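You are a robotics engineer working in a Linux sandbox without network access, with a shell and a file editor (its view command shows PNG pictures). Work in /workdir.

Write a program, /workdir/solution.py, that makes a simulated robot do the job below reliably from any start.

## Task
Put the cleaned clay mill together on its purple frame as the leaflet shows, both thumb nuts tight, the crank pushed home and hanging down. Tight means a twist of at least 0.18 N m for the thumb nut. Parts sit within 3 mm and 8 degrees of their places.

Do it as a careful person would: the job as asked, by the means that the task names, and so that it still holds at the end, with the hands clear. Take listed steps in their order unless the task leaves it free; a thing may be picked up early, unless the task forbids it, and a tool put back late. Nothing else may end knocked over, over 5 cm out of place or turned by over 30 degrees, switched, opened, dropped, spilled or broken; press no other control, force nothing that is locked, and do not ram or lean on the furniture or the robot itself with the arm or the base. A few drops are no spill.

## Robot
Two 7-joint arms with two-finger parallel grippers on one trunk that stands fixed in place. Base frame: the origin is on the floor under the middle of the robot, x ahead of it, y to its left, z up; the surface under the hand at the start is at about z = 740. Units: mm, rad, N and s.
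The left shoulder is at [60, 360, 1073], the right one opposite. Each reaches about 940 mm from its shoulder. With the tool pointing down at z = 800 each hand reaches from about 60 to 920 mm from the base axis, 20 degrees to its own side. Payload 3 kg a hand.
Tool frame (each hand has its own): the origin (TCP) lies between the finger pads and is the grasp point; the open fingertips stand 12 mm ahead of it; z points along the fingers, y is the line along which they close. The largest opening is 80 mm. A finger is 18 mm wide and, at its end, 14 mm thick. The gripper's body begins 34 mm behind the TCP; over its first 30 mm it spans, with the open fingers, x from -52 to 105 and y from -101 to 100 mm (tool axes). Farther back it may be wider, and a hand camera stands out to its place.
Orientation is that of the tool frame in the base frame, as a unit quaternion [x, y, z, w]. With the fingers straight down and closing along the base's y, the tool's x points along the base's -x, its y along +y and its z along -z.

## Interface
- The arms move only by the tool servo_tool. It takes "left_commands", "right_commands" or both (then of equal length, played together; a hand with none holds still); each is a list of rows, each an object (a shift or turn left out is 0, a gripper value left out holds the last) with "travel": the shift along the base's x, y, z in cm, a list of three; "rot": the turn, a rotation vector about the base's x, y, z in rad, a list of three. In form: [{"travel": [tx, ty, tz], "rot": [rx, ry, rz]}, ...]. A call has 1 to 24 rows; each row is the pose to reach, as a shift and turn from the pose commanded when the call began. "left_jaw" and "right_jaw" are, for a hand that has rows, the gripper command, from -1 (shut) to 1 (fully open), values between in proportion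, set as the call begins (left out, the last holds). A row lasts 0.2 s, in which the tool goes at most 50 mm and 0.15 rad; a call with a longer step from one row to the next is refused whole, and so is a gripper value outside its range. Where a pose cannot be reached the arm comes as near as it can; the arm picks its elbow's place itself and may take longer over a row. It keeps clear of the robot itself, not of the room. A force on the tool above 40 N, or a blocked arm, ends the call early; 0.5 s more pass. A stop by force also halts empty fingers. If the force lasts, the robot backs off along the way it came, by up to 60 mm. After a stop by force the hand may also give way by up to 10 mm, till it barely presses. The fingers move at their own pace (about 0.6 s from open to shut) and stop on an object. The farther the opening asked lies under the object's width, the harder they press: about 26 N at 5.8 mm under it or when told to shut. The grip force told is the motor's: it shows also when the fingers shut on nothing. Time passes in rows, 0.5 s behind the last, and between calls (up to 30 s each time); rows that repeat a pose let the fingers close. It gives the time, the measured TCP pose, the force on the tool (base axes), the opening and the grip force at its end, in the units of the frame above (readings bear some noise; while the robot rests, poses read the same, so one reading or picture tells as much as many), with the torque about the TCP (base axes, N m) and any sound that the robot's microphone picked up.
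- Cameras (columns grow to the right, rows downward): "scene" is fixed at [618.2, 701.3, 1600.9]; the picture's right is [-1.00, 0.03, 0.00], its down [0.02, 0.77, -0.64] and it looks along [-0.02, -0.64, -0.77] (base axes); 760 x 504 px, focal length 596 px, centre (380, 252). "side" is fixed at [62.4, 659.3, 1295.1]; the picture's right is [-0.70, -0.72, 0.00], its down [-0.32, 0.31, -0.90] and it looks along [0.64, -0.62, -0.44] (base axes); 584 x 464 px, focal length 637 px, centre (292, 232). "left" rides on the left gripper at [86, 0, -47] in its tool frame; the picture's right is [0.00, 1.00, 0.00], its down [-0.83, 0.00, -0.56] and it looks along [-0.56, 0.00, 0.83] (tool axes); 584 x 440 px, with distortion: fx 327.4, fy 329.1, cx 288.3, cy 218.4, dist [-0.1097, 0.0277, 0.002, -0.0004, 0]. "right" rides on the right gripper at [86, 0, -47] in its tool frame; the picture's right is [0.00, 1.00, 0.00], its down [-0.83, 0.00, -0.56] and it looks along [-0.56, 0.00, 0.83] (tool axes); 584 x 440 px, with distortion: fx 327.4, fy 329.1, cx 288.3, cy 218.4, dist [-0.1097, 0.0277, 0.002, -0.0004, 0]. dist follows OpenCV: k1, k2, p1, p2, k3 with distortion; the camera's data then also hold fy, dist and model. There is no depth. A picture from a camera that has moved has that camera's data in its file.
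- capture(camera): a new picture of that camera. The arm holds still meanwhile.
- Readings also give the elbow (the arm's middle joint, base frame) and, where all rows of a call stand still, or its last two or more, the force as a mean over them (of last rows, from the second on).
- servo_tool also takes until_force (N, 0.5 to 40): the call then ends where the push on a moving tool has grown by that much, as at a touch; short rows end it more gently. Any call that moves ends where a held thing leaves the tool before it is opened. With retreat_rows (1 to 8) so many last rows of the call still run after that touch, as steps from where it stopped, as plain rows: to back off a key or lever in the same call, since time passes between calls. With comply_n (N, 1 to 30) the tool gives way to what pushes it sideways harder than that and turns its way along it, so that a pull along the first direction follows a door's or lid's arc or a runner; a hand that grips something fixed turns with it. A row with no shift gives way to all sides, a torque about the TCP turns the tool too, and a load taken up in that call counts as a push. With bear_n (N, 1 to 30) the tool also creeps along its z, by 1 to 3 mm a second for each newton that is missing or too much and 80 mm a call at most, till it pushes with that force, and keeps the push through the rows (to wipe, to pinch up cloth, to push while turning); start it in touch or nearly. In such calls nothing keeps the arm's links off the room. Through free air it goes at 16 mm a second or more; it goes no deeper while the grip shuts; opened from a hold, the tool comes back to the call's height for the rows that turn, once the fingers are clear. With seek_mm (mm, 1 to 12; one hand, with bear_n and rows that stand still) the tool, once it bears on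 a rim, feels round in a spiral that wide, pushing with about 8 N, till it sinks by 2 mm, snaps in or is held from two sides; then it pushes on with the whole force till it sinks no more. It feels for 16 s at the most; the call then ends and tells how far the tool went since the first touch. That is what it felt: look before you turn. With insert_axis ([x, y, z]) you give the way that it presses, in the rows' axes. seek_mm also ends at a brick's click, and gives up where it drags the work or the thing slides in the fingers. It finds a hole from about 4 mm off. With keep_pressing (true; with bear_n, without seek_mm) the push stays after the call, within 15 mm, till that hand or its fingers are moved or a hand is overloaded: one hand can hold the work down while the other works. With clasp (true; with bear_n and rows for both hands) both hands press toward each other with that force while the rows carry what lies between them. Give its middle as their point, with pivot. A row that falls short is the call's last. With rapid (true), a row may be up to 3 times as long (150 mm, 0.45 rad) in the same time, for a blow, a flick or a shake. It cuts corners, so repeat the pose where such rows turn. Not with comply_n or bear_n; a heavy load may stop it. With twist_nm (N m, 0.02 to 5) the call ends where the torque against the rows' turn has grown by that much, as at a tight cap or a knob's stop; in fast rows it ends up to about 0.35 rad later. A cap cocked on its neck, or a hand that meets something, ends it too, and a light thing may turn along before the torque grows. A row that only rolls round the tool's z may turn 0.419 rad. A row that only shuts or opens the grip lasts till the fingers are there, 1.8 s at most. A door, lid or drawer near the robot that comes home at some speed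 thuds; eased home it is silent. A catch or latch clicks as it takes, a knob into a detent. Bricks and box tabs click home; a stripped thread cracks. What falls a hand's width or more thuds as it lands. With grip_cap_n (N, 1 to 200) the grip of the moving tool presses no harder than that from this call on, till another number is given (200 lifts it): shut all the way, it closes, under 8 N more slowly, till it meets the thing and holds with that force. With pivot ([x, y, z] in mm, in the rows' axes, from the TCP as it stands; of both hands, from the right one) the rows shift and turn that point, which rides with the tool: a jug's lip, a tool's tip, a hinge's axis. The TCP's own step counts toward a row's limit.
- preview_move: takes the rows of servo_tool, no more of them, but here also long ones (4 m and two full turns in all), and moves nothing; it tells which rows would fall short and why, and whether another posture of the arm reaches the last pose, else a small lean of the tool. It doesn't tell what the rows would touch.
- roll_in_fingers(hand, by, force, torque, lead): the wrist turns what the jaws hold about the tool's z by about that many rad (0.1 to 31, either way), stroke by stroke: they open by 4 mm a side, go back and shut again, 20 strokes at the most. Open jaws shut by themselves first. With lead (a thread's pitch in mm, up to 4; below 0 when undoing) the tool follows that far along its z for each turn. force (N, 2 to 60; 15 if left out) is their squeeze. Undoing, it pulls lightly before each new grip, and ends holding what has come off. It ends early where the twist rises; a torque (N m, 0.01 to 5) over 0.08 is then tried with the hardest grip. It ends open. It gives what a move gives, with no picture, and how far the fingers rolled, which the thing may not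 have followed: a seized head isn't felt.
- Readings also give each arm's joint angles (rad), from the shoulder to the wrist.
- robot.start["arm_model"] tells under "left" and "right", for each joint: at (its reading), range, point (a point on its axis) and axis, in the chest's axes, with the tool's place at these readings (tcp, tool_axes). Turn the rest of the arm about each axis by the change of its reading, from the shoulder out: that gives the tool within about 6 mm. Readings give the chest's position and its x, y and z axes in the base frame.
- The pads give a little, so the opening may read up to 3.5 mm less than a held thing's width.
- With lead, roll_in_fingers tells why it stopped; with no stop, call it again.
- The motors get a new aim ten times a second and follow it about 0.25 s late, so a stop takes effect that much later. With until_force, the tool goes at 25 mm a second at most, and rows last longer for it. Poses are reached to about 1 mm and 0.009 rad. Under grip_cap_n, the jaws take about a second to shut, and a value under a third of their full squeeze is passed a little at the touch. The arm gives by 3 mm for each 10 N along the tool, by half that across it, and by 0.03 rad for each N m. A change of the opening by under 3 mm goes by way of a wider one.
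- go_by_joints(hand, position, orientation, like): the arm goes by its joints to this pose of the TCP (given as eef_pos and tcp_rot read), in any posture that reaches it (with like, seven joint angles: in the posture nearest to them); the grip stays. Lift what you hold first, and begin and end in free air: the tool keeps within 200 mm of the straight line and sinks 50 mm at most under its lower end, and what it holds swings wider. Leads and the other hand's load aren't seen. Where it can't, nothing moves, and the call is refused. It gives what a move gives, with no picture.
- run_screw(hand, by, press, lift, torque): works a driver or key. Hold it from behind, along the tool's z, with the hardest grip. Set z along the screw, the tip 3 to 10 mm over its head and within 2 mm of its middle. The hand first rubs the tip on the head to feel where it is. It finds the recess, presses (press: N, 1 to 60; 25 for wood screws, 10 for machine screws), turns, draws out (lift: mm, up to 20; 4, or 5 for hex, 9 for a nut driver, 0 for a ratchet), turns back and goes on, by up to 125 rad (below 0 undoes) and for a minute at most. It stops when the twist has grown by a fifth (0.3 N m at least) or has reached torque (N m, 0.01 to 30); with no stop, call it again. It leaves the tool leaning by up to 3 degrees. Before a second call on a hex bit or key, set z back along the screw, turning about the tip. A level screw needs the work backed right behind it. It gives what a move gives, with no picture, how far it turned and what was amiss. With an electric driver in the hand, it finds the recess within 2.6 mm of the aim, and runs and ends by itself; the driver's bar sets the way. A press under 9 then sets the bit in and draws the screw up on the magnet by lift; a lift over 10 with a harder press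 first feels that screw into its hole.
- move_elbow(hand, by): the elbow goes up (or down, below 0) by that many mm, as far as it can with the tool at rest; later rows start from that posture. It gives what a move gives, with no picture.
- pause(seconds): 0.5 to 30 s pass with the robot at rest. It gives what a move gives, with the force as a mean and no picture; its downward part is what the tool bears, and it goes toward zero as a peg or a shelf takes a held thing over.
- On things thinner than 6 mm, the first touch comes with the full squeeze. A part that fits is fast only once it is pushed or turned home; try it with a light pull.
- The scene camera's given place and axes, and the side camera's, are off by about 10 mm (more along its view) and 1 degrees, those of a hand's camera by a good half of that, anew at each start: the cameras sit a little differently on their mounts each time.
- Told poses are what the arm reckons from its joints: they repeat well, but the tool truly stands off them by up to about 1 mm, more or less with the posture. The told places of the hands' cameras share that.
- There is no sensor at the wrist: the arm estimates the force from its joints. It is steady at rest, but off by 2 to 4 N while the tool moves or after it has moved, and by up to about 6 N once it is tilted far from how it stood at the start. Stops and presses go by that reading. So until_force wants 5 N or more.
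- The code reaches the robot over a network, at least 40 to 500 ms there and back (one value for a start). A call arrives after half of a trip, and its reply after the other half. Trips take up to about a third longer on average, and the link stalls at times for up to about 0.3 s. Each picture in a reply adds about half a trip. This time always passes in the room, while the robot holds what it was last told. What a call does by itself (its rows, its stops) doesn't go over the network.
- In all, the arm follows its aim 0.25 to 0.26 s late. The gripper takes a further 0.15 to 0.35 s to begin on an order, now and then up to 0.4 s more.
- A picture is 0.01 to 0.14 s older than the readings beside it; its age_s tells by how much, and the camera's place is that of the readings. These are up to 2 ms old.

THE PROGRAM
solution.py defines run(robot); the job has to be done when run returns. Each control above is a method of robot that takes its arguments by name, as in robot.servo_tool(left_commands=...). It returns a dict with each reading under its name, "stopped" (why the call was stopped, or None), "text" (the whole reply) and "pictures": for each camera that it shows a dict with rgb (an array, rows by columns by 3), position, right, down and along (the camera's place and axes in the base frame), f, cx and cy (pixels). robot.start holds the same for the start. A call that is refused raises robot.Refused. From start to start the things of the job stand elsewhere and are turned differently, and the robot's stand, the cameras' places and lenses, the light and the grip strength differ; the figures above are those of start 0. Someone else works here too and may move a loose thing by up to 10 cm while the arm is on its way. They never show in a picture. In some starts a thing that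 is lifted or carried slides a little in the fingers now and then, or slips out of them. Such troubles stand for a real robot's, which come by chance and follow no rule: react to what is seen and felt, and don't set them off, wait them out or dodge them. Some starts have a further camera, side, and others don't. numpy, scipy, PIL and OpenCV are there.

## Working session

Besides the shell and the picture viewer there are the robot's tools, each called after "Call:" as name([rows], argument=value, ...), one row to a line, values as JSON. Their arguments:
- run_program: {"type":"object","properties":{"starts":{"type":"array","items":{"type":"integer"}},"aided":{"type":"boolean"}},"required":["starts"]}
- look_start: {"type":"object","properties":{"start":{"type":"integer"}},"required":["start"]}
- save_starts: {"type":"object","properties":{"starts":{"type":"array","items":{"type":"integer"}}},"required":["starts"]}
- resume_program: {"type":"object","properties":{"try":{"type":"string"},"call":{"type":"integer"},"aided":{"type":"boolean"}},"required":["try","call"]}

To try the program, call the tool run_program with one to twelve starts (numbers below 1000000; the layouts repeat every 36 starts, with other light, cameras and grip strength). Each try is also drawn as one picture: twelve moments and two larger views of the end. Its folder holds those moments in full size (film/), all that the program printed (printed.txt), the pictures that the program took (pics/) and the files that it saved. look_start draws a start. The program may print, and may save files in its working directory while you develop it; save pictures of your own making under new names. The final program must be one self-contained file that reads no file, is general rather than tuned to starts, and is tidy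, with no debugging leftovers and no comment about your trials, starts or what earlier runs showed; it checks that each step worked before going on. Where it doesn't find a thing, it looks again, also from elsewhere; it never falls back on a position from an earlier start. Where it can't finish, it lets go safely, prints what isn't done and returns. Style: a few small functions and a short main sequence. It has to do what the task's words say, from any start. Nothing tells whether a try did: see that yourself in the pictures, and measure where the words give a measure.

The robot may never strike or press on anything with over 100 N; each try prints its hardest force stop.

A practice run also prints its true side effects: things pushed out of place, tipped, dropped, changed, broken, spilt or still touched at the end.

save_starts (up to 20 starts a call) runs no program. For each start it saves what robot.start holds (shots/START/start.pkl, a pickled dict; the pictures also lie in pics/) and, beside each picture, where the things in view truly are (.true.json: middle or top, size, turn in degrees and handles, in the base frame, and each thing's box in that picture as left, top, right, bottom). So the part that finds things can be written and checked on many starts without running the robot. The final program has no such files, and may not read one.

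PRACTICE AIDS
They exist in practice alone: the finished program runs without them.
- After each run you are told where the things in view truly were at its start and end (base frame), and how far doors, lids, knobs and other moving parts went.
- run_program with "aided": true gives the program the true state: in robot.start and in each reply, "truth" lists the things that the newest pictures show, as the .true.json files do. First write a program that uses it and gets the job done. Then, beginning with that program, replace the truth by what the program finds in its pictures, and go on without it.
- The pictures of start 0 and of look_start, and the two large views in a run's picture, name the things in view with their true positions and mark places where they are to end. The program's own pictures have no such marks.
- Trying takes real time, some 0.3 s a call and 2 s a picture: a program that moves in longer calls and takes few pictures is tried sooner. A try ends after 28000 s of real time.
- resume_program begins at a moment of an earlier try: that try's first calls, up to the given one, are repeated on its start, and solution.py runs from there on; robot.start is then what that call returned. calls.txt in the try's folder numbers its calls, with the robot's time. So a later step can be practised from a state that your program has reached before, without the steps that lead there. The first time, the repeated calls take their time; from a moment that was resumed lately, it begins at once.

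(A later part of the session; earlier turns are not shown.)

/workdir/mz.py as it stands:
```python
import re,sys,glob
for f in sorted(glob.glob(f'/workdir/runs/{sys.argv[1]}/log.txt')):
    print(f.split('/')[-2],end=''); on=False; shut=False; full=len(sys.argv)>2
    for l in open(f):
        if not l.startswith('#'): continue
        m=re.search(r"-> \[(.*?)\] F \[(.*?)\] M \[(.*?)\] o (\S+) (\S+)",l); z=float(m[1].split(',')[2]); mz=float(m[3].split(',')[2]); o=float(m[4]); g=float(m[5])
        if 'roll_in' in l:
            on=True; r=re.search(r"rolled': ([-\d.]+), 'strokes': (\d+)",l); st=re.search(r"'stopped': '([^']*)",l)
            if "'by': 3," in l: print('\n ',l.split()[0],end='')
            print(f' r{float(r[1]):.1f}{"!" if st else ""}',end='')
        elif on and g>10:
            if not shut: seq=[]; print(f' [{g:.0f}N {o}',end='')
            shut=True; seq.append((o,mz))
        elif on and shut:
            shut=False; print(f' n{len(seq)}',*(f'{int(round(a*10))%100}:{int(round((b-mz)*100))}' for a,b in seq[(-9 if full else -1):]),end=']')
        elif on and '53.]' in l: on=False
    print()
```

Call:
run_program(starts=[262,252,255,259,264,267,271,275,280,284])

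```text
start 262: the program ran to its end; ended at 1192 s after 359 calls; force stops 0; side effects: none; picture: runs/027_start262/film.png
truly, at the start (base frame, mm): steel roller middle [640.0, 182.0, 763.0], turned -154.0 degrees; scraper plate middle [548.0, 137.0, 771.0], turned -64.0 degrees; bearing cover middle [609.0, -61.0, 745.0], turned -161.0 degrees; steel roller middle [691.0, 208.0, 763.0], turned 26.0 degrees; scraper plate middle [588.0, 157.0, 771.0], turned -64.0 degrees; bearing cover middle [661.0, -327.0, 745.0], turned 168.0 degrees; catch tray middle [808.0, -270.0, 749.0], turned 3.0 degrees; crank handle middle [572.0, -342.0, 749.0], turned -72.0 degrees; thumb nut middle [506.0, -128.0, 748.0], turned -86.0 degrees; thumb nut middle [769.0, -389.0, 748.0], turned 10.0 degrees; drying rest middle [620.0, 172.0, 750.0], turned -64.0 degrees
truly, at the end (base frame, mm): steel roller middle [692.0, -100.0, 831.0], turned 180.0 degrees; scraper plate middle [747.0, -100.0, 823.0], turned -90.0 degrees; bearing cover middle [706.0, -188.0, 851.0], turned -90.0 degrees; steel roller middle [719.0, -100.0, 831.0], turned 0.0 degrees; scraper plate middle [663.0, -99.0, 823.0], turned -90.0 degrees; bearing cover middle [705.0, -12.0, 851.0], turned -90.0 degrees; catch tray middle [705.0, -100.0, 755.0], turned -90.0 degrees; crank handle middle [690.0, -212.0, 800.0], turned -91.0 degrees; thumb nut middle [705.0, -12.0, 864.0], turned -106.0 degrees; thumb nut middle [705.0, -188.0, 864.0], turned -2.0 degrees; black daisy bead middle [625.0, -517.0, 759.0], turned 127.0 degrees; silver end cap middle [625.0, -563.0, 756.0], turned 90.0 degrees; bead board middle [655.0, -540.0, 748.0], turned -90.0 degrees; pink round bead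 middle [685.0, -494.0, 756.0], turned -159.0 degrees; yellow drum bead middle [685.0, -540.0, 757.0], turned 164.0 degrees; purple round bead middle [685.0, -586.0, 757.0], turned 90.0 degrees
[34 tray is no longer where it was] tra rol rol scr scr cov aside193 cov nut nut cra cpu 127 rss 312

start 252: the program ran to its end; ended at 1488 s after 484 calls; force stops 0; side effects: none; picture: runs/027_start252/film.png
truly, at the start (base frame, mm): steel roller middle [652.0, 289.0, 763.0], turned -170.0 degrees; scraper plate middle [551.0, 271.0, 771.0], turned -80.0 degrees; bearing cover middle [930.0, -205.0, 745.0], turned -131.0 degrees; steel roller middle [708.0, 298.0, 763.0], turned 10.0 degrees; scraper plate middle [595.0, 278.0, 771.0], turned -80.0 degrees; bearing cover middle [508.0, 57.0, 745.0], turned 123.0 degrees; catch tray middle [825.0, -174.0, 749.0], turned -88.0 degrees; crank handle middle [583.0, -164.0, 749.0], turned -87.0 degrees; thumb nut middle [698.0, -183.0, 748.0], turned -123.0 degrees; thumb nut middle [667.0, -237.0, 748.0], turned 81.0 degrees; black daisy bead middle [625.0, -417.0, 759.0], turned 127.0 degrees; drying rest middle [630.0, 285.0, 750.0], turned -80.0 degrees; pink round bead middle [685.0, -394.0, 756.0], turned -159.0 degrees; silver end cap middle [625.0, -463.0, 756.0], turned 90.0 degrees; bead board middle [655.0, -440.0, 748.0], turned -90.0 degrees; yellow drum bead middle [685.0, -440.0, 757.0], turned 164.0 degrees
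truly, at the end (base frame, mm): steel roller middle [718.0, 0.0, 831.0], turned 0.0 degrees; scraper plate middle [663.0, -1.0, 823.0], turned -90.0 degrees; bearing cover middle [706.0, -87.0, 851.0], turned 90.0 degrees; steel roller middle [691.0, -1.0, 831.0], turned -180.0 degrees; scraper plate middle [747.0, -1.0, 823.0], turned -90.0 degrees; bearing cover middle [705.0, 88.0, 851.0], turned -90.0 degrees; catch tray middle [705.0, 0.0, 755.0], turned -90.0 degrees; crank handle middle [691.0, -112.0, 800.0], turned -90.0 degrees; thumb nut middle [705.0, 88.0, 864.0], turned 107.0 degrees; thumb nut middle [705.0, -88.0, 864.0], turned 70.0 degrees; silver end cap middle [625.0, -463.0, 756.0], turned 90.0 degrees; black daisy bead middle [625.0, -417.0, 759.0], turned 127.0 degrees; bead board middle [655.0, -440.0, 748.0], turned -90.0 degrees; purple round bead middle [685.0, -486.0, 757.0], turned 90.0 degrees; yellow drum bead middle [685.0, -440.0, 757.0], turned 164.0 degrees; pink round bead middle [685.0, -394.0, 756.0], turned -159.0 degrees
[40 cover was not between fingers] tra rol rol scr scr cov [188 cover lies where no hand can get at it] [202 cover lies where no hand can get at it] [214 cover lies where no hand can get at it] [227 cover lies where no hand can get at it] [242 cover lies where no hand can get at it] [256 cover lies where no hand can get at it] [271 cover lies where no hand can get at it] drag288 aside320 [321 right arm was stopped on its way: stopped in row 20 (right hand): held thing left tool] aside340 cov nut nut cra cpu 297 rss 310

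start 255: the program ran to its end; ended at 1364 s after 425 calls; force stops 0; side effects: none; picture: runs/027_start255/film.png
truly, at the start (base frame, mm): steel roller middle [675.0, 341.0, 763.0], turned -145.0 degrees; scraper plate middle [591.0, 282.0, 771.0], turned -55.0 degrees; bearing cover middle [782.0, -137.0, 745.0], turned 172.0 degrees; steel roller middle [722.0, 374.0, 763.0], turned 35.0 degrees; scraper plate middle [628.0, 308.0, 771.0], turned -55.0 degrees; bearing cover middle [573.0, 9.0, 745.0], turned 22.0 degrees; catch tray middle [914.0, -160.0, 749.0], turned 177.0 degrees; crank handle middle [599.0, -127.0, 749.0], turned -95.0 degrees; thumb nut middle [482.0, 90.0, 748.0], turned 53.0 degrees; thumb nut middle [449.0, -53.0, 748.0], turned -66.0 degrees; black daisy bead middle [625.0, -317.0, 759.0], turned 127.0 degrees; pink round bead middle [685.0, -294.0, 756.0], turned -159.0 degrees; drying rest middle [657.0, 328.0, 750.0], turned -55.0 degrees; silver end cap middle [625.0, -363.0, 756.0], turned 90.0 degrees; yellow drum bead middle [685.0, -340.0, 757.0], turned 164.0 degrees; bead board middle [655.0, -340.0, 748.0], turned -90.0 degrees
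truly, at the end (base frame, mm): steel roller middle [719.0, 100.0, 831.0], turned 180.0 degrees; scraper plate middle [663.0, 100.0, 823.0], turned -90.0 degrees; bearing cover middle [705.0, 187.0, 851.0], turned 90.0 degrees; steel roller middle [691.0, 99.0, 831.0], turned 0.0 degrees; scraper plate middle [747.0, 100.0, 823.0], turned -90.0 degrees; bearing cover middle [706.0, 12.0, 851.0], turned 90.0 degrees; catch tray middle [705.0, 100.0, 755.0], turned 90.0 degrees; crank handle middle [690.0, -12.0, 800.0], turned -90.0 degrees; thumb nut middle [705.0, 188.0, 864.0], turned -53.0 degrees; thumb nut middle [705.0, 12.0, 864.0], turned -71.0 degrees; silver end cap middle [625.0, -363.0, 756.0], turned 90.0 degrees; black daisy bead middle [625.0, -317.0, 759.0], turned 127.0 degrees; purple round bead middle [685.0, -386.0, 757.0], turned 90.0 degrees; bead board middle [655.0, -340.0, 748.0], turned -90.0 degrees; drying rest middle [657.0, 328.0, 750.0], turned -55.0 degrees; yellow drum bead middle [685.0, -340.0, 757.0], turned 164.0 degrees
aside39 tra rol rol scr scr cov cov [214 nut is no longer where it was] [232 left arm was stopped on its way: stopped in row 18 (left hand): held thing left tool] nut nut cra cpu 117 rss 309

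start 259: the program ran to its end; ended at 1636 s after 462 calls; force stops 0; side effects: none; picture: runs/027_start259/film.png
truly, at the start (base frame, mm): steel roller middle [755.0, 225.0, 763.0], turned 165.0 degrees; scraper plate middle [656.0, 252.0, 771.0], turned -105.0 degrees; bearing cover middle [856.0, -37.0, 745.0], turned -168.0 degrees; steel roller middle [810.0, 210.0, 763.0], turned -15.0 degrees; scraper plate middle [700.0, 240.0, 771.0], turned -105.0 degrees; bearing cover middle [831.0, -275.0, 745.0], turned -58.0 degrees; catch tray middle [818.0, -184.0, 749.0], turned 2.0 degrees; crank handle middle [597.0, -118.0, 749.0], turned -68.0 degrees; thumb nut middle [545.0, 238.0, 748.0], turned -32.0 degrees; thumb nut middle [444.0, -139.0, 748.0], turned -158.0 degrees; black daisy bead middle [675.0, -417.0, 759.0], turned 127.0 degrees; drying rest middle [734.0, 231.0, 750.0], turned -105.0 degrees; pink round bead middle [735.0, -394.0, 756.0], turned -159.0 degrees; pen blank middle [845.0, -405.0, 822.0], turned -90.0 degrees; yellow drum bead middle [735.0, -440.0, 757.0], turned 164.0 degrees; bead board middle [705.0, -440.0, 748.0], turned -90.0 degrees
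truly, at the end (base frame, mm): steel roller middle [768.0, 0.0, 831.0], turned 0.0 degrees; scraper plate middle [713.0, 0.0, 823.0], turned -90.0 degrees; bearing cover middle [755.0, -88.0, 851.0], turned 90.0 degrees; steel roller middle [741.0, 0.0, 831.0], turned 0.0 degrees; scraper plate middle [797.0, 0.0, 823.0], turned 90.0 degrees; bearing cover middle [755.0, 88.0, 851.0], turned -90.0 degrees; catch tray middle [755.0, 0.0, 755.0], turned -90.0 degrees; crank handle middle [740.0, -112.0, 800.0], turned -90.0 degrees; thumb nut middle [755.0, 88.0, 864.0], turned -44.0 degrees; thumb nut middle [755.0, -88.0, 864.0], turned 73.0 degrees; silver end cap middle [675.0, -463.0, 756.0], turned 90.0 degrees; black daisy bead middle [675.0, -417.0, 759.0], turned 127.0 degrees; bead board middle [705.0, -440.0, 748.0], turned -90.0 degrees; purple round bead middle [735.0, -486.0, 757.0], turned 90.0 degrees; yellow drum bead middle [735.0, -440.0, 757.0], turned 164.0 degrees
aside39 tra drag62 drag74 drag87 drag102 drag116 rol rol scr scr [238 cover slipped out of fingers] cov drag271 drag289 aside317 cov nut nut cra cpu 385 rss 308

start 264: the program ran to its end; ended at 998 s after 369 calls; force stops 0; side effects: cs nut is still touched; picture: runs/027_start264/film.png
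truly, at the start (base frame, mm): steel roller middle [731.0, 227.0, 763.0], turned 171.0 degrees; scraper plate middle [629.0, 243.0, 771.0], turned -99.0 degrees; bearing cover middle [495.0, -235.0, 745.0], turned 177.0 degrees; steel roller middle [787.0, 218.0, 763.0], turned -9.0 degrees; scraper plate middle [673.0, 236.0, 771.0], turned -99.0 degrees; bearing cover middle [727.0, -257.0, 745.0], turned -1.0 degrees; catch tray middle [908.0, -342.0, 749.0], turned 171.0 degrees; crank handle middle [585.0, -302.0, 749.0], turned -79.0 degrees; thumb nut middle [628.0, 20.0, 748.0], turned 57.0 degrees; thumb nut middle [455.0, -32.0, 748.0], turned 12.0 degrees; drying rest middle [708.0, 230.0, 750.0], turned -99.0 degrees; black daisy bead middle [625.0, -467.0, 759.0], turned 127.0 degrees; pink round bead middle [685.0, -444.0, 756.0], turned -159.0 degrees
truly, at the end (base frame, mm): steel roller middle [718.0, -50.0, 831.0], turned 0.0 degrees; scraper plate middle [663.0, -49.0, 823.0], turned -90.0 degrees; bearing cover middle [705.0, -138.0, 851.0], turned -90.0 degrees; steel roller middle [692.0, -50.0, 831.0], turned -180.0 degrees; scraper plate middle [747.0, -51.0, 823.0], turned -90.0 degrees; bearing cover middle [704.0, 38.0, 851.0], turned -90.0 degrees; catch tray middle [705.0, -51.0, 755.0], turned 90.0 degrees; crank handle middle [585.0, -302.0, 749.0], turned -79.0 degrees; thumb nut middle [520.0, 50.0, 1321.0], turned 16.0 degrees; thumb nut middle [705.0, 38.0, 864.0], turned -178.0 degrees; drying rest middle [709.0, 230.0, 750.0], turned -99.0 degrees
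tra rol rol scr [127 left arm was stopped on its way: stopped in row 24 (left hand): held thing left tool] scr cov cov nut [272 nut slipped out of fingers] pass292 [294 left arm was stopped on its way: out of reach] pass295 [296 left arm was stopped on its way: out of reach] pass297 [298 left arm was stopped on its way: out of reach] pass299 [300 left arm was stopped on its way: out of reach] pass301 [302 left arm was stopped on its way: out of reach] pass303 [304 left arm was stopped on its way: out of reach] pass305 [320 left arm was stopped on its way: out of reach] [323 left arm was stopped on its way: out of reach] [326 left arm was stopped on its way: out of reach] [329 left arm was stopped on its way: out of reach] [332 left arm was stopped on its way: out of reach] [333 giving up: too many mishaps in one step. Not in place: crank, nut] aside333 [335 left arm was stopped on its way: out of reach] aside336 [338 left arm was stopped on its way: out of reach] aside339 [341 left arm was stopped on its way: out of reach] aside342 [344 left arm was stopped on its way: out of reach] aside345 [347 left arm was stopped on its way: out of reach] aside348 [350 left arm was stopped on its way: out of reach] aside351 [353 left arm was stopped on its way: out of reach] aside354 [356 left arm was stopped on its way: out of reach] aside357 [359 left arm was stopped on its way: out of reach] aside360 [362 left arm was stopped on its way: out of reach] aside363 [365 left arm was stopped on its way: out of reach] aside366 [368 left arm was stopped on its way: out of reach] cpu 180 rss 297

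start 267: the program ran to its end; ended at 1286 s after 440 calls; force stops 0; side effects: none; picture: runs/027_start267/film.png
truly, at the start (base frame, mm): steel roller middle [742.0, 326.0, 763.0], turned -176.0 degrees; scraper plate middle [639.0, 318.0, 771.0], turned -86.0 degrees; bearing cover middle [705.0, -133.0, 745.0], turned 66.0 degrees; steel roller middle [798.0, 330.0, 763.0], turned 4.0 degrees; scraper plate middle [684.0, 321.0, 771.0], turned -86.0 degrees; bearing cover middle [716.0, -247.0, 745.0], turned 33.0 degrees; catch tray middle [925.0, -190.0, 749.0], turned 60.0 degrees; crank handle middle [584.0, -125.0, 749.0], turned -107.0 degrees; thumb nut middle [619.0, 185.0, 748.0], turned -139.0 degrees; thumb nut middle [578.0, 64.0, 748.0], turned -16.0 degrees; black daisy bead middle [625.0, -367.0, 759.0], turned 127.0 degrees; pink round bead middle [685.0, -344.0, 756.0], turned -159.0 degrees; drying rest middle [719.0, 324.0, 750.0], turned -86.0 degrees; silver end cap middle [625.0, -413.0, 756.0], turned 90.0 degrees; yellow drum bead middle [685.0, -390.0, 757.0], turned 164.0 degrees; bead board middle [655.0, -390.0, 748.0], turned -90.0 degrees
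truly, at the end (base frame, mm): steel roller middle [718.0, 50.0, 831.0], turned 0.0 degrees; scraper plate middle [663.0, 50.0, 823.0], turned -90.0 degrees; bearing cover middle [706.0, -37.0, 851.0], turned -90.0 degrees; steel roller middle [692.0, 50.0, 831.0], turned 180.0 degrees; scraper plate middle [747.0, 50.0, 823.0], turned -90.0 degrees; bearing cover middle [705.0, 138.0, 851.0], turned 90.0 degrees; catch tray middle [706.0, 50.0, 755.0], turned -90.0 degrees; crank handle middle [690.0, -62.0, 800.0], turned -90.0 degrees; thumb nut middle [705.0, -38.0, 864.0], turned -6.0 degrees; thumb nut middle [705.0, 138.0, 864.0], turned -25.0 degrees; silver end cap middle [625.0, -413.0, 756.0], turned 90.0 degrees; black daisy bead middle [625.0, -367.0, 759.0], turned 127.0 degrees; bead board middle [655.0, -390.0, 748.0], turned -90.0 degrees; purple round bead middle [685.0, -436.0, 757.0], turned 90.0 degrees; yellow drum bead middle [685.0, -390.0, 757.0], turned 164.0 degrees; pink round bead middle [685.0, -344.0, 756.0], turned -159.0 degrees
aside39 tra rol aside97 [99 left arm was stopped on its way: stopped in row 9 (left hand): held thing left tool] rol scr scr cov cov nut nut cra cpu 121 rss 310

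start 271: the program ran to its end; ended at 1108 s after 371 calls; force stops 0; side effects: none; picture: runs/027_start271/film.png
truly, at the start (base frame, mm): steel roller middle [713.0, 230.0, 763.0], turned -179.0 degrees; scraper plate middle [610.0, 229.0, 771.0], turned -89.0 degrees; bearing cover middle [780.0, -250.0, 745.0], turned 52.0 degrees; steel roller middle [770.0, 230.0, 763.0], turned 1.0 degrees; scraper plate middle [655.0, 229.0, 771.0], turned -89.0 degrees; bearing cover middle [561.0, 12.0, 745.0], turned -113.0 degrees; catch tray middle [528.0, -132.0, 749.0], turned -170.0 degrees; crank handle middle [542.0, -252.0, 749.0], turned -104.0 degrees; thumb nut middle [485.0, 97.0, 748.0], turned -52.0 degrees; thumb nut middle [799.0, 51.0, 748.0], turned -131.0 degrees; drying rest middle [691.0, 229.0, 750.0], turned -89.0 degrees; black daisy bead middle [625.0, -417.0, 759.0], turned 127.0 degrees; pink round bead middle [685.0, -394.0, 756.0], turned -159.0 degrees
truly, at the end (base frame, mm): steel roller middle [691.0, 0.0, 831.0], turned 0.0 degrees; scraper plate middle [663.0, -1.0, 823.0], turned -90.0 degrees; bearing cover middle [705.0, -88.0, 851.0], turned -90.0 degrees; steel roller middle [718.0, 0.0, 831.0], turned 0.0 degrees; scraper plate middle [747.0, 0.0, 823.0], turned -90.0 degrees; bearing cover middle [706.0, 88.0, 851.0], turned 90.0 degrees; catch tray middle [705.0, 0.0, 755.0], turned 90.0 degrees; crank handle middle [690.0, -112.0, 800.0], turned -90.0 degrees; thumb nut middle [705.0, 88.0, 864.0], turned -63.0 degrees; thumb nut middle [705.0, -88.0, 864.0], turned -15.0 degrees; silver end cap middle [625.0, -463.0, 756.0], turned 90.0 degrees; black daisy bead middle [625.0, -417.0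, 759.0], turned 127.0 degrees; bead board middle [655.0, -440.0, 748.0], turned -90.0 degrees; purple round bead middle [685.0, -486.0, 757.0], turned 90.0 degrees; yellow drum bead middle [685.0, -440.0, 757.0], turned 164.0 degrees; pink round bead middle [685.0, -394.0, 756.0], turned -159.0 degrees
aside40 tra rol rol scr scr cov [190 right arm was stopped on its way: stopped in row 9 (right hand): held thing left tool] aside207 [208 right arm was stopped on its way: stopped in row 11 (right hand): held thing left tool] pass228 cov nut nut cra cpu 148 rss 313

start 275: the program ran to its end; ended at 1472 s after 518 calls; force stops 0; side effects: none; picture: runs/027_start275/film.png
truly, at the start (base frame, mm): steel roller middle [727.0, 231.0, 763.0], turned -177.0 degrees; scraper plate middle [624.0, 226.0, 771.0], turned -87.0 degrees; bearing cover middle [793.0, -93.0, 745.0], turned 13.0 degrees; steel roller middle [784.0, 233.0, 763.0], turned 3.0 degrees; scraper plate middle [669.0, 228.0, 771.0], turned -87.0 degrees; bearing cover middle [758.0, -242.0, 745.0], turned 134.0 degrees; catch tray middle [880.0, -264.0, 749.0], turned -84.0 degrees; crank handle middle [499.0, -107.0, 749.0], turned -99.0 degrees; thumb nut middle [807.0, 103.0, 748.0], turned 142.0 degrees; thumb nut middle [546.0, 101.0, 748.0], turned -165.0 degrees; black daisy bead middle [625.0, -417.0, 759.0], turned 127.0 degrees; pink round bead middle [685.0, -394.0, 756.0], turned -159.0 degrees; drying rest middle [705.0, 230.0, 750.0], turned -87.0 degrees; silver end cap middle [625.0, -463.0, 756.0], turned 90.0 degrees; bead board middle [655.0, -440.0, 748.0], turned -90.0 degrees; yellow drum bead middle [685.0, -440.0, 757.0], turned 164.0 degrees
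truly, at the end (base frame, mm): steel roller middle [718.0, 1.0, 831.0], turned 0.0 degrees; scraper plate middle [663.0, 1.0, 823.0], turned -90.0 degrees; bearing cover middle [704.0, -88.0, 851.0], turned 91.0 degrees; steel roller middle [692.0, 1.0, 831.0], turned 180.0 degrees; scraper plate middle [747.0, 1.0, 823.0], turned -90.0 degrees; bearing cover middle [706.0, 88.0, 851.0], turned 90.0 degrees; catch tray middle [706.0, 0.0, 755.0], turned -90.0 degrees; crank handle middle [690.0, -112.0, 800.0], turned -90.0 degrees; thumb nut middle [705.0, -88.0, 864.0], turned 146.0 degrees; thumb nut middle [705.0, 88.0, 864.0], turned -65.0 degrees; silver end cap middle [625.0, -463.0, 756.0], turned 90.0 degrees; black daisy bead middle [625.0, -417.0, 759.0], turned 127.0 degrees; bead board middle [655.0, -440.0, 748.0], turned -90.0 degrees; purple round bead middle [685.0, -486.0, 757.0], turned 90.0 degrees; yellow drum bead middle [685.0, -440.0, 757.0], turned 164.0 degrees; pink round bead middle [685.0, -394.0, 756.0], turned -159.0 degrees
[34 tray is no longer where it was] aside48 tra rol rol scr [151 left arm was stopped on its way: stopped in row 6 (left hand): held thing left tool] drag160 drag177 pass208 scr cov aside274 cov nut aside388 nut [463 crank did not go in] [473 crank did not go in] [483 crank did not go in] aside484 cra cpu 230 rss 312

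start 280: the program ran to its end; ended at 1256 s after 438 calls; force stops 0; side effects: none; picture: runs/027_start280/film.png
truly, at the start (base frame, mm): steel roller middle [655.0, 250.0, 763.0], turned 160.0 degrees; scraper plate middle [558.0, 285.0, 771.0], turned -110.0 degrees; bearing cover middle [455.0, -166.0, 745.0], turned 158.0 degrees; steel roller middle [709.0, 231.0, 763.0], turned -20.0 degrees; scraper plate middle [601.0, 270.0, 771.0], turned -110.0 degrees; bearing cover middle [556.0, -327.0, 745.0], turned -70.0 degrees; catch tray middle [892.0, -212.0, 749.0], turned -164.0 degrees; crank handle middle [584.0, -150.0, 749.0], turned -70.0 degrees; thumb nut middle [865.0, -70.0, 748.0], turned -149.0 degrees; thumb nut middle [584.0, -10.0, 748.0], turned 145.0 degrees; drying rest middle [634.0, 258.0, 750.0], turned -110.0 degrees; black daisy bead middle [625.0, -417.0, 759.0], turned 127.0 degrees; pink round bead middle [685.0, -394.0, 756.0], turned -159.0 degrees; silver end cap middle [625.0, -463.0, 756.0], turned 90.0 degrees; yellow drum bead middle [685.0, -440.0, 757.0], turned 164.0 degrees; bead board middle [655.0, -440.0, 748.0], turned -90.0 degrees
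truly, at the end (base frame, mm): steel roller middle [691.0, -1.0, 831.0], turned 0.0 degrees; scraper plate middle [663.0, 0.0, 823.0], turned -90.0 degrees; bearing cover middle [705.0, -88.0, 851.0], turned 89.0 degrees; steel roller middle [719.0, 0.0, 831.0], turned 180.0 degrees; scraper plate middle [747.0, 1.0, 823.0], turned -90.0 degrees; bearing cover middle [706.0, 88.0, 851.0], turned -90.0 degrees; catch tray middle [705.0, 0.0, 755.0], turned -90.0 degrees; crank handle middle [691.0, -112.0, 800.0], turned -90.0 degrees; thumb nut middle [705.0, -88.0, 864.0], turned -33.0 degrees; thumb nut middle [705.0, 88.0, 864.0], turned 137.0 degrees; silver end cap middle [625.0, -463.0, 756.0], turned 90.0 degrees; black daisy bead middle [625.0, -417.0, 759.0], turned 127.0 degrees; bead board middle [655.0, -440.0, 748.0], turned -90.0 degrees; purple round bead middle [685.0, -486.0, 757.0], turned 90.0 degrees; yellow drum bead middle [685.0, -440.0, 757.0], turned 164.0 degrees; pink round bead middle [685.0, -394.0, 756.0], turned -159.0 degrees
aside40 tra rol rol scr scr [180 left arm was stopped on its way: stopped in row 1 (left hand): held thing left tool] [201 right arm was stopped on its way: stopped in row 11 (right hand): held thing left tool] [220 right arm was stopped on its way: stopped in row 7 (right hand): held thing left tool] cov [264 cover slipped out of fingers] aside285 cov nut nut cra cpu 165 rss 309

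start 284: the program ran to its end; ended at 1271 s after 422 calls; force stops 0; side effects: none; picture: runs/027_start284/film.png
truly, at the start (base frame, mm): steel roller middle [643.0, 300.0, 763.0], turned 161.0 degrees; scraper plate middle [545.0, 334.0, 771.0], turned -109.0 degrees; bearing cover middle [629.0, -59.0, 745.0], turned -154.0 degrees; steel roller middle [696.0, 281.0, 763.0], turned -19.0 degrees; scraper plate middle [588.0, 319.0, 771.0], turned -109.0 degrees; bearing cover middle [677.0, -223.0, 745.0], turned -112.0 degrees; catch tray middle [883.0, -215.0, 749.0], turned -54.0 degrees; crank handle middle [497.0, -113.0, 749.0], turned -110.0 degrees; thumb nut middle [476.0, 78.0, 748.0], turned -95.0 degrees; thumb nut middle [641.0, 42.0, 748.0], turned 114.0 degrees; black daisy bead middle [625.0, -367.0, 759.0], turned 127.0 degrees; pink round bead middle [685.0, -344.0, 756.0], turned -159.0 degrees; pen blank middle [795.0, -355.0, 822.0], turned -90.0 degrees; drying rest middle [621.0, 308.0, 750.0], turned -109.0 degrees; yellow drum bead middle [685.0, -390.0, 757.0], turned 164.0 degrees; silver end cap middle [625.0, -413.0, 756.0], turned 90.0 degrees
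truly, at the end (base frame, mm): steel roller middle [692.0, 50.0, 831.0], turned 180.0 degrees; scraper plate middle [663.0, 50.0, 823.0], turned -90.0 degrees; bearing cover middle [704.0, 138.0, 851.0], turned -90.0 degrees; steel roller middle [718.0, 50.0, 831.0], turned 0.0 degrees; scraper plate middle [747.0, 51.0, 823.0], turned -90.0 degrees; bearing cover middle [705.0, -38.0, 851.0], turned -90.0 degrees; catch tray middle [705.0, 50.0, 755.0], turned 90.0 degrees; crank handle middle [690.0, -62.0, 800.0], turned -90.0 degrees; thumb nut middle [705.0, 138.0, 864.0], turned -9.0 degrees; thumb nut middle [705.0, -38.0, 864.0], turned 164.0 degrees; silver end cap middle [625.0, -413.0, 756.0], turned 90.0 degrees; black daisy bead middle [625.0, -367.0, 759.0], turned 127.0 degrees; bead board middle [655.0, -390.0, 748.0], turned -90.0 degrees; purple round bead middle [685.0, -436.0, 757.0], turned 90.0 degrees; drying rest middle [622.0, 307.0, 750.0], turned -109.0 degrees; yellow drum bead middle [685.0, -390.0, 757.0], turned 164.0 degrees
aside39 aside51 tra rol rol scr scr cov cov nut aside329 nut cra cpu 127 rss 283
```

```bash
cd /workdir && ./lg.sh 027_start264 262 326 260; grep LIMIT runs/027_start264/log.txt; python mz.py '027*'
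```

```text
#262 t764 l 24r [-39. 7.4 72.9] {jaw: 1.0} -> [667.3 44.5 993.1] o 80.0 0.0
#263 t766 l 5r [-6.8 1.3 12.7] {jaw: 1.0} -> [660.5 45.9 1005.5] o 80.0 0.1
 v264 NUT sup 0.68 moved [-0.65 0.72 -0.7] [-0.04 0.08 -0.] at [703.86 38.64 862.97]
===== 8 call 264 cpu 107
#265 t782 l 14r [-260. 424.2 44.2] -> [399.9 470.4 1049.9] o 80.0 0.1
#266 t788 r 24r [191.3 488.4 -246.1] {jaw: -0.05} -> [591.0 18.9 803.6] o 38.3 0.1
 v267 NUT sup 0.93 moved [0.64 0.46 -0.] [-0. 0. 0.] at [627.79 20.48 747.91]
#268 t790 r 2r [6.8 0.6 -7.8] -> [598.0 19.3 795.8] o 38.3 0.0
#269 t792 r 10r [27.5 1.2 -35.5] {uf: 8.0} -> [625.6 20.6 760.6] o 38.3 0.1
#270 t795 r 5r [0. 0. 0.] {jaw: -1.0} -> [625.6 20.5 760.7] o 25.9 26.8
#271 t796 r 5r [0. 0. 30.] -> [625.1 19.8 790.1] o 0.0 18.7
PRINT the nut slipped out of the fingers; trying again
#273 t798 r 6r [0. 0. 189.7] -> [626.4 19.7 792.2] o 0.0 18.4 {stopped: 1 (right hand): the held thing left the tool}
===== lost273 call 273 cpu 119
#274 t804 r 24r [-187. -404.5 226.9] -> [437.5 -384.2 1016.8] o 0.0 18.9
#275 t806 r 5r [-39.4 -85.2 30.9] -> [398.5 -469.5 1048.0] o 0.0 18.5
#276 t807 l move_elbow {hand: left by: 100} -> [399.8 470.1 1050.0] o 80.0 0.1 {left OOR: row 1}
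#277 t811 l 15r [152.1 -523.5 -30.6] {jaw: 1.0} -> [552.0 -53.1 1019.4] o 80.0 0.1
#279 t814 l 10r [-26.8 99.9 -0.] {jaw: 1.0} -> [525.0 46.2 1019.0] o 80.0 0.1
#281 t818 l 11r [82. 75.2 0.1] {jaw: 1.0} -> [607.4 122.3 1019.8] o 80.0 0.0
#283 t821 l 11r [102.7 -42.7 -0.1] {jaw: 1.0} -> [709.8 79.0 1019.5] o 80.0 0.0
FIND nut [278 280 282 284] rating 0.67 [632.77 -24.64 748. 76.07 -163.13 0.]
#285 t840 l move_elbow {hand: left by: 100} -> [709.8 78.9 1019.8] o 80.0 0.1 {left OOR: row 1}
#286 t844 l 13r [-118. -118.4 -226.2] {jaw: -0.05} -> [591.8 -39.6 793.2] o 37.6 0.1
 v287 NUT sup 0.76 moved [0.92 0.22 0.] [-0. 0. -0.] at [633.69 -24.41 748.]
#288 t846 l 2r [7.9 2.8 -6.6] -> [599.3 -35.6 786.8] o 37.6 0.1
#289 t848 l 10r [31.5 11.1 -30.1] {uf: 8.0} -> [631.1 -25.4 756.6] o 37.7 0.0
#290 t851 l 5r [0. 0. 0.] {jaw: -1.0} -> [631.0 -25.4 756.6] o 26.2 26.2
#291 t852 l 5r [0. 0. 30.] -> [631.0 -25.3 786.7] o 26.2 25.7
 v292 NUT sup 0.76 moved [0.16 -0.32 0.16] [-0.01 -0.01 0.] at [633.82 -24.83 778.04]
#293 t864 l 24r [-106.6 49.7 36.7] -> [524.7 24.6 823.3] o 26.2 25.7
#294 t866 l 15r [-5.6 34.5 25.1] -> [539.9 44.4 837.2] o 26.2 26.0 {left OOR: row 7 (row 7: joint 5 6 at its end; short by 4.0 mm and 0.052 rad)}
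PRINT the left arm was stopped on its way: out of reach; trying again
#295 t867 l 2r [0. 0. 20.] -> [539.9 43.8 857.7] o 26.2 26.1
#296 t872 l 6r [-20.9 14.7 -8.8] -> [535.8 44.8 856.9] o 26.2 26.1 {left OOR: row 1 (row 1: joint 5 6 at its end; short by 2.0 mm and 0.052 rad)}
PRINT the left arm was stopped on its way: out of reach; trying again
#297 t874 l 2r [0. 0. 20.] -> [536.0 45.6 876.2] o 26.2 25.9
#298 t879 l 5r [-17.1 13.9 -27.8] -> [531.8 46.4 872.7] o 26.2 25.9 {left OOR: row 1 (row 1: joint 5 6 at its end; short by 4.0 mm and 0.052 rad)}
PRINT the left arm was stopped on its way: out of reach; trying again
#299 t880 l 2r [0. 0. 20.] -> [530.8 45.8 892.6] o 26.2 25.5
#300 t884 l 5r [-12.8 12.7 86.2] -> [530.1 46.2 896.4] o 26.2 26.0 {left OOR: row 1 (row 1: joint 5 6 at its end; short by 18.0 mm and 0.07 rad)}
PRINT the left arm was stopped on its way: out of reach; trying again
#301 t886 l 2r [0. 0. 20.] -> [530.0 45.6 916.1] o 26.2 26.4
#302 t892 l 5r [-11.1 12.9 62.2] -> [528.2 45.0 916.1] o 26.2 26.2 {left OOR: row 1 (row 1: joint 5 6 at its end; short by 16.0 mm and 0.087 rad)}
PRINT the left arm was stopped on its way: out of reach; trying again
#303 t894 l 2r [0. 0. 20.] -> [527.4 45.0 935.4] o 26.2 25.8
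#304 t898 l 5r [-9. 13.9 -27.4] -> [527.0 45.0 935.6] o 26.1 26.6 {left OOR: row 1 (row 1: joint 5 6 at its end; short by 8.0 mm and 0.087 rad)}
PRINT the left arm was stopped on its way: out of reach; trying again
#305 t900 l 2r [0. 0. 20.] -> [525.9 44.6 955.4] o 26.1 26.0
#306 t906 l 6r [-10. 13.4 25.9] -> [517.7 58.4 981.2] o 26.1 25.7
#307 t910 r 17r [169.1 414.4 -51.4] {jaw: -0.05} -> [567.8 -55.4 996.0] o 38.0 0.1
#310 t913 l 2r [-0.1 -0.2 0.1] -> [517.5 58.1 981.6] o 26.1 26.0
#311 t916 r 13r [-22.5 49.7 -7.7] {uf: 8.0} -> [545.4 -5.6 988.6] o 38.0 0.0
 v312 NUT sup 0.72 moved [0.25 0.89 -0.4] [0.43 0.3 0.69] at [520.88 50.85 979.76]
#313 t918 r 2r [-2.6 10.1 -2.2] -> [542.6 4.7 986.2] o 38.0 0.1
#314 t921 r 10r [-18.9 40.4 -5.8] {uf: 8.0} -> [524.0 44.7 981.4] o 38.0 0.0
#315 t923 r 5r [0. 0. 0.] {jaw: -1.0} -> [523.9 44.6 981.1] o 26.4 26.3
#316 t925 l 5r [0. 0. 0.] {jaw: -0.05} -> [517.5 58.0 981.6] o 38.0 0.1
#317 t927 l 7r [-12.8 86.4 66.9] -> [507.9 117.4 1026.8] o 38.0 0.1 {left OOR: row 5 (row 5: joint 5 6 at its end; short by 17.0 mm and 0.0 rad)}
 v318 NUT sup 0.78 moved [-0.58 0.11 -0.16] [-0.01 -0.01 -0.] at [520.91 50.59 979.51]
#319 t929 l move_elbow {hand: left by: 100} -> [507.9 117.0 1026.8] o 38.0 0.1 {left OOR: row 1}
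#320 t930 l 11r [-107.9 353. 23.2] -> [502.8 127.4 1025.7] o 38.0 0.1 {left OOR: row 1 (row 1: joint 5 6 7 at its end; short by 26.0 mm and 0.07 rad)}
PRINT the left arm was stopped on its way: out of reach; trying again
#321 t931 r 2r [0. 0. 20.] -> [523.9 45.2 1000.8] o 26.4 26.1
#322 t933 l move_elbow {hand: left by: 100} -> [502.7 127.3 1025.7] o 38.0 0.2 {left OOR: row 1}
#323 t934 l 11r [-102.7 342.7 24.3] -> [500.1 132.5 1026.0] o 38.0 0.1 {left OOR: row 1 (row 1: joint 5 6 7 at its end; short by 30.0 mm and 0.087 rad)}
PRINT the left arm was stopped on its way: out of reach; trying again
#324 t935 r 2r [0. 0. 20.] -> [523.9 45.0 1020.5] o 26.4 25.9
#325 t936 l move_elbow {hand: left by: 100} -> [500.2 132.5 1025.9] o 38.0 0.0 {left OOR: row 1}
#326 t937 l 11r [-100.2 337.5 24.1] -> [497.3 137.9 1025.7] o 38.0 0.1 {left OOR: row 1 (row 1: joint 5 6 7 at its end; short by 30.0 mm and 0.087 rad)}
PRINT the left arm was stopped on its way: out of reach; trying again
LIMIT (-1, -1) (-1, -1)
027_start252
  #379 r3.0 r16.9 r16.9 r1.1! [29N 26.2 n17 58:43] [37N 25.4
  #423 r3.0 n7 54:-9] r17.5 r17.5 r0.4! [28N 26.2 n15 66:14] r3.5! [29N 27.0 n5 74:31] [37N 16.7 n7 67:1] [27N 0.0 n4 0:-20]
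027_start255
  #262 r3.0 r17.1 r17.1 r1.7! [28N 27.3 n24 61:32] [46N 26.7
  #315 r3.0 n7 64:-26] r16.8 r16.8 r2.1! [30N 25.8 n19 61:34] r4.1 [29N 26.4 n36 58:-14]
  #384 r0.0! [28N 26.1 n8 55:37] [45N 16.5 n7 65:-4] [35N 0.0 n3 0:13]
027_start259
  #360 r3.0 r19.7 r15.4! [30N 25.8 n16 58:25] [38N 25.5
  #406 r3.0 n8 55:-3] r17.5 r17.5 r0.2! [30N 26.4 n16 70:42] [38N 16.8 n7 68:7] [30N 0.0 n4 0:-24]
027_start262
  #235 r3.0 r19.9 r15.3! [35N 26.9 n27 58:57] [35N 27.1
  #291 r3.0 n7 71:-10] r17.6 r15.4 r2.0! [35N 27.3 n29 58:33] [35N 16.8 n7 68:1] [26N 0.0 n3 0:4]
027_start264
  #224 r3.0 r16.8 r16.8 r1.8! [26N 27.3 n26 59:52] [27N 25.9 n5 0:6] [26N 26.2 n16 61:-7] [26N 26.1 n1 61:-9] [26N 26.4 n1 64:-8] [26N 26.4 n1 64:1] [26N 26.4 n1 64:9] [26N 26.4 n1 64:1] [26N 26.3 n1 63:-5] [26N 26.3 n1 63:29] [26N 26.3 n1 63:9] [26N 26.3 n1 63:2] [26N 26.3 n1 63:5] [26N 26.3 n1 63:2] [26N 26.3 n1 63:7] [26N 26.3 n1 63:2] [26N 26.3 n1 63:12] [26N 26.3 n1 63:6] [26N 26.3 n1 63:-8] [26N 26.3 n1 63:2] [26N 26.3 n1 63:-5] [26N 26.3
027_start267
  #251 r3.0 r19.7 r15.5! [33N 27.2 n32 62:22] r2.1! [32N 26.9 n17 62:29] [33N 27.2
  #334 r3.0 n8 72:3] r16.8 r16.8 r1.8! [33N 27.2 n20 56:39] r5.3! [33N 25.9 n11 56:37]
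  #379 r1.6! [33N 26.9 n27 62:20] [33N 16.6 n7 66:-4] [25N 0.0 n3 0:-16]
027_start271
  #274 r3.0 r16.6 r16.8 r2.0! [31N 26.0 n13 64:30] [36N 25.7
  #320 r3.0 n8 54:13] r17.5 r17.5 r0.2! [31N 26.4 n15 70:38] [36N 16.7 n7 67:-7] [28N 0.0 n3 0:-1]
027_start275
  #319 r3.0 r16.8 r16.8 r1.1! [33N 26.9 n12 73:12] r0.4! [33N 26.9 n23 61:41] r4.6! [33N 25.4 n5 54:85] [33N 25.7 n5 57:6] [33N 25.4
  #411 r3.0 n8 54:2] r17.5 r17.5 r1.8! [33N 26.1 n22 57:53] [33N 16.8 n28 68:1] [33N 16.8 n7 68:-13] [17N 0.0 n4 0:11]
027_start280
  #334 r3.0 r19.9 r15.3! [22N 26.6 n17 63:23] [22N 27.4
  #380 r3.0 n7 74:11] r17.5 r17.5 r0.9! [23N 27.0 n21 63:33] [22N 16.9 n7 69:-4] [15N 0.0 n4 0:-29]
027_start284
  #221 r3.0 r19.7 r15.4! [25N 26.8 n18 60:24] r4.9! [25N 25.7 n3 62:41]
  #256 r0.8! [26N 27.1 n14 60:15]
  #274 r0.0! [24N 26.8 n4 73:10]
  #282 r1.0! [25N 26.4 n8 60:25]
  #294 r3.0 [26N 27.5 n20 60:40] [43N 25.5 n5 55:10] [44N 25.3
  #350 r3.0 n8 53:5] r17.3 r17.3 r0.2! [23N 26.6 n10 71:13] r0.7! [29N 27.3 n21 60:41] [43N 16.5 n7 65:-4] [33N 0.0 n4 0:-10]
```

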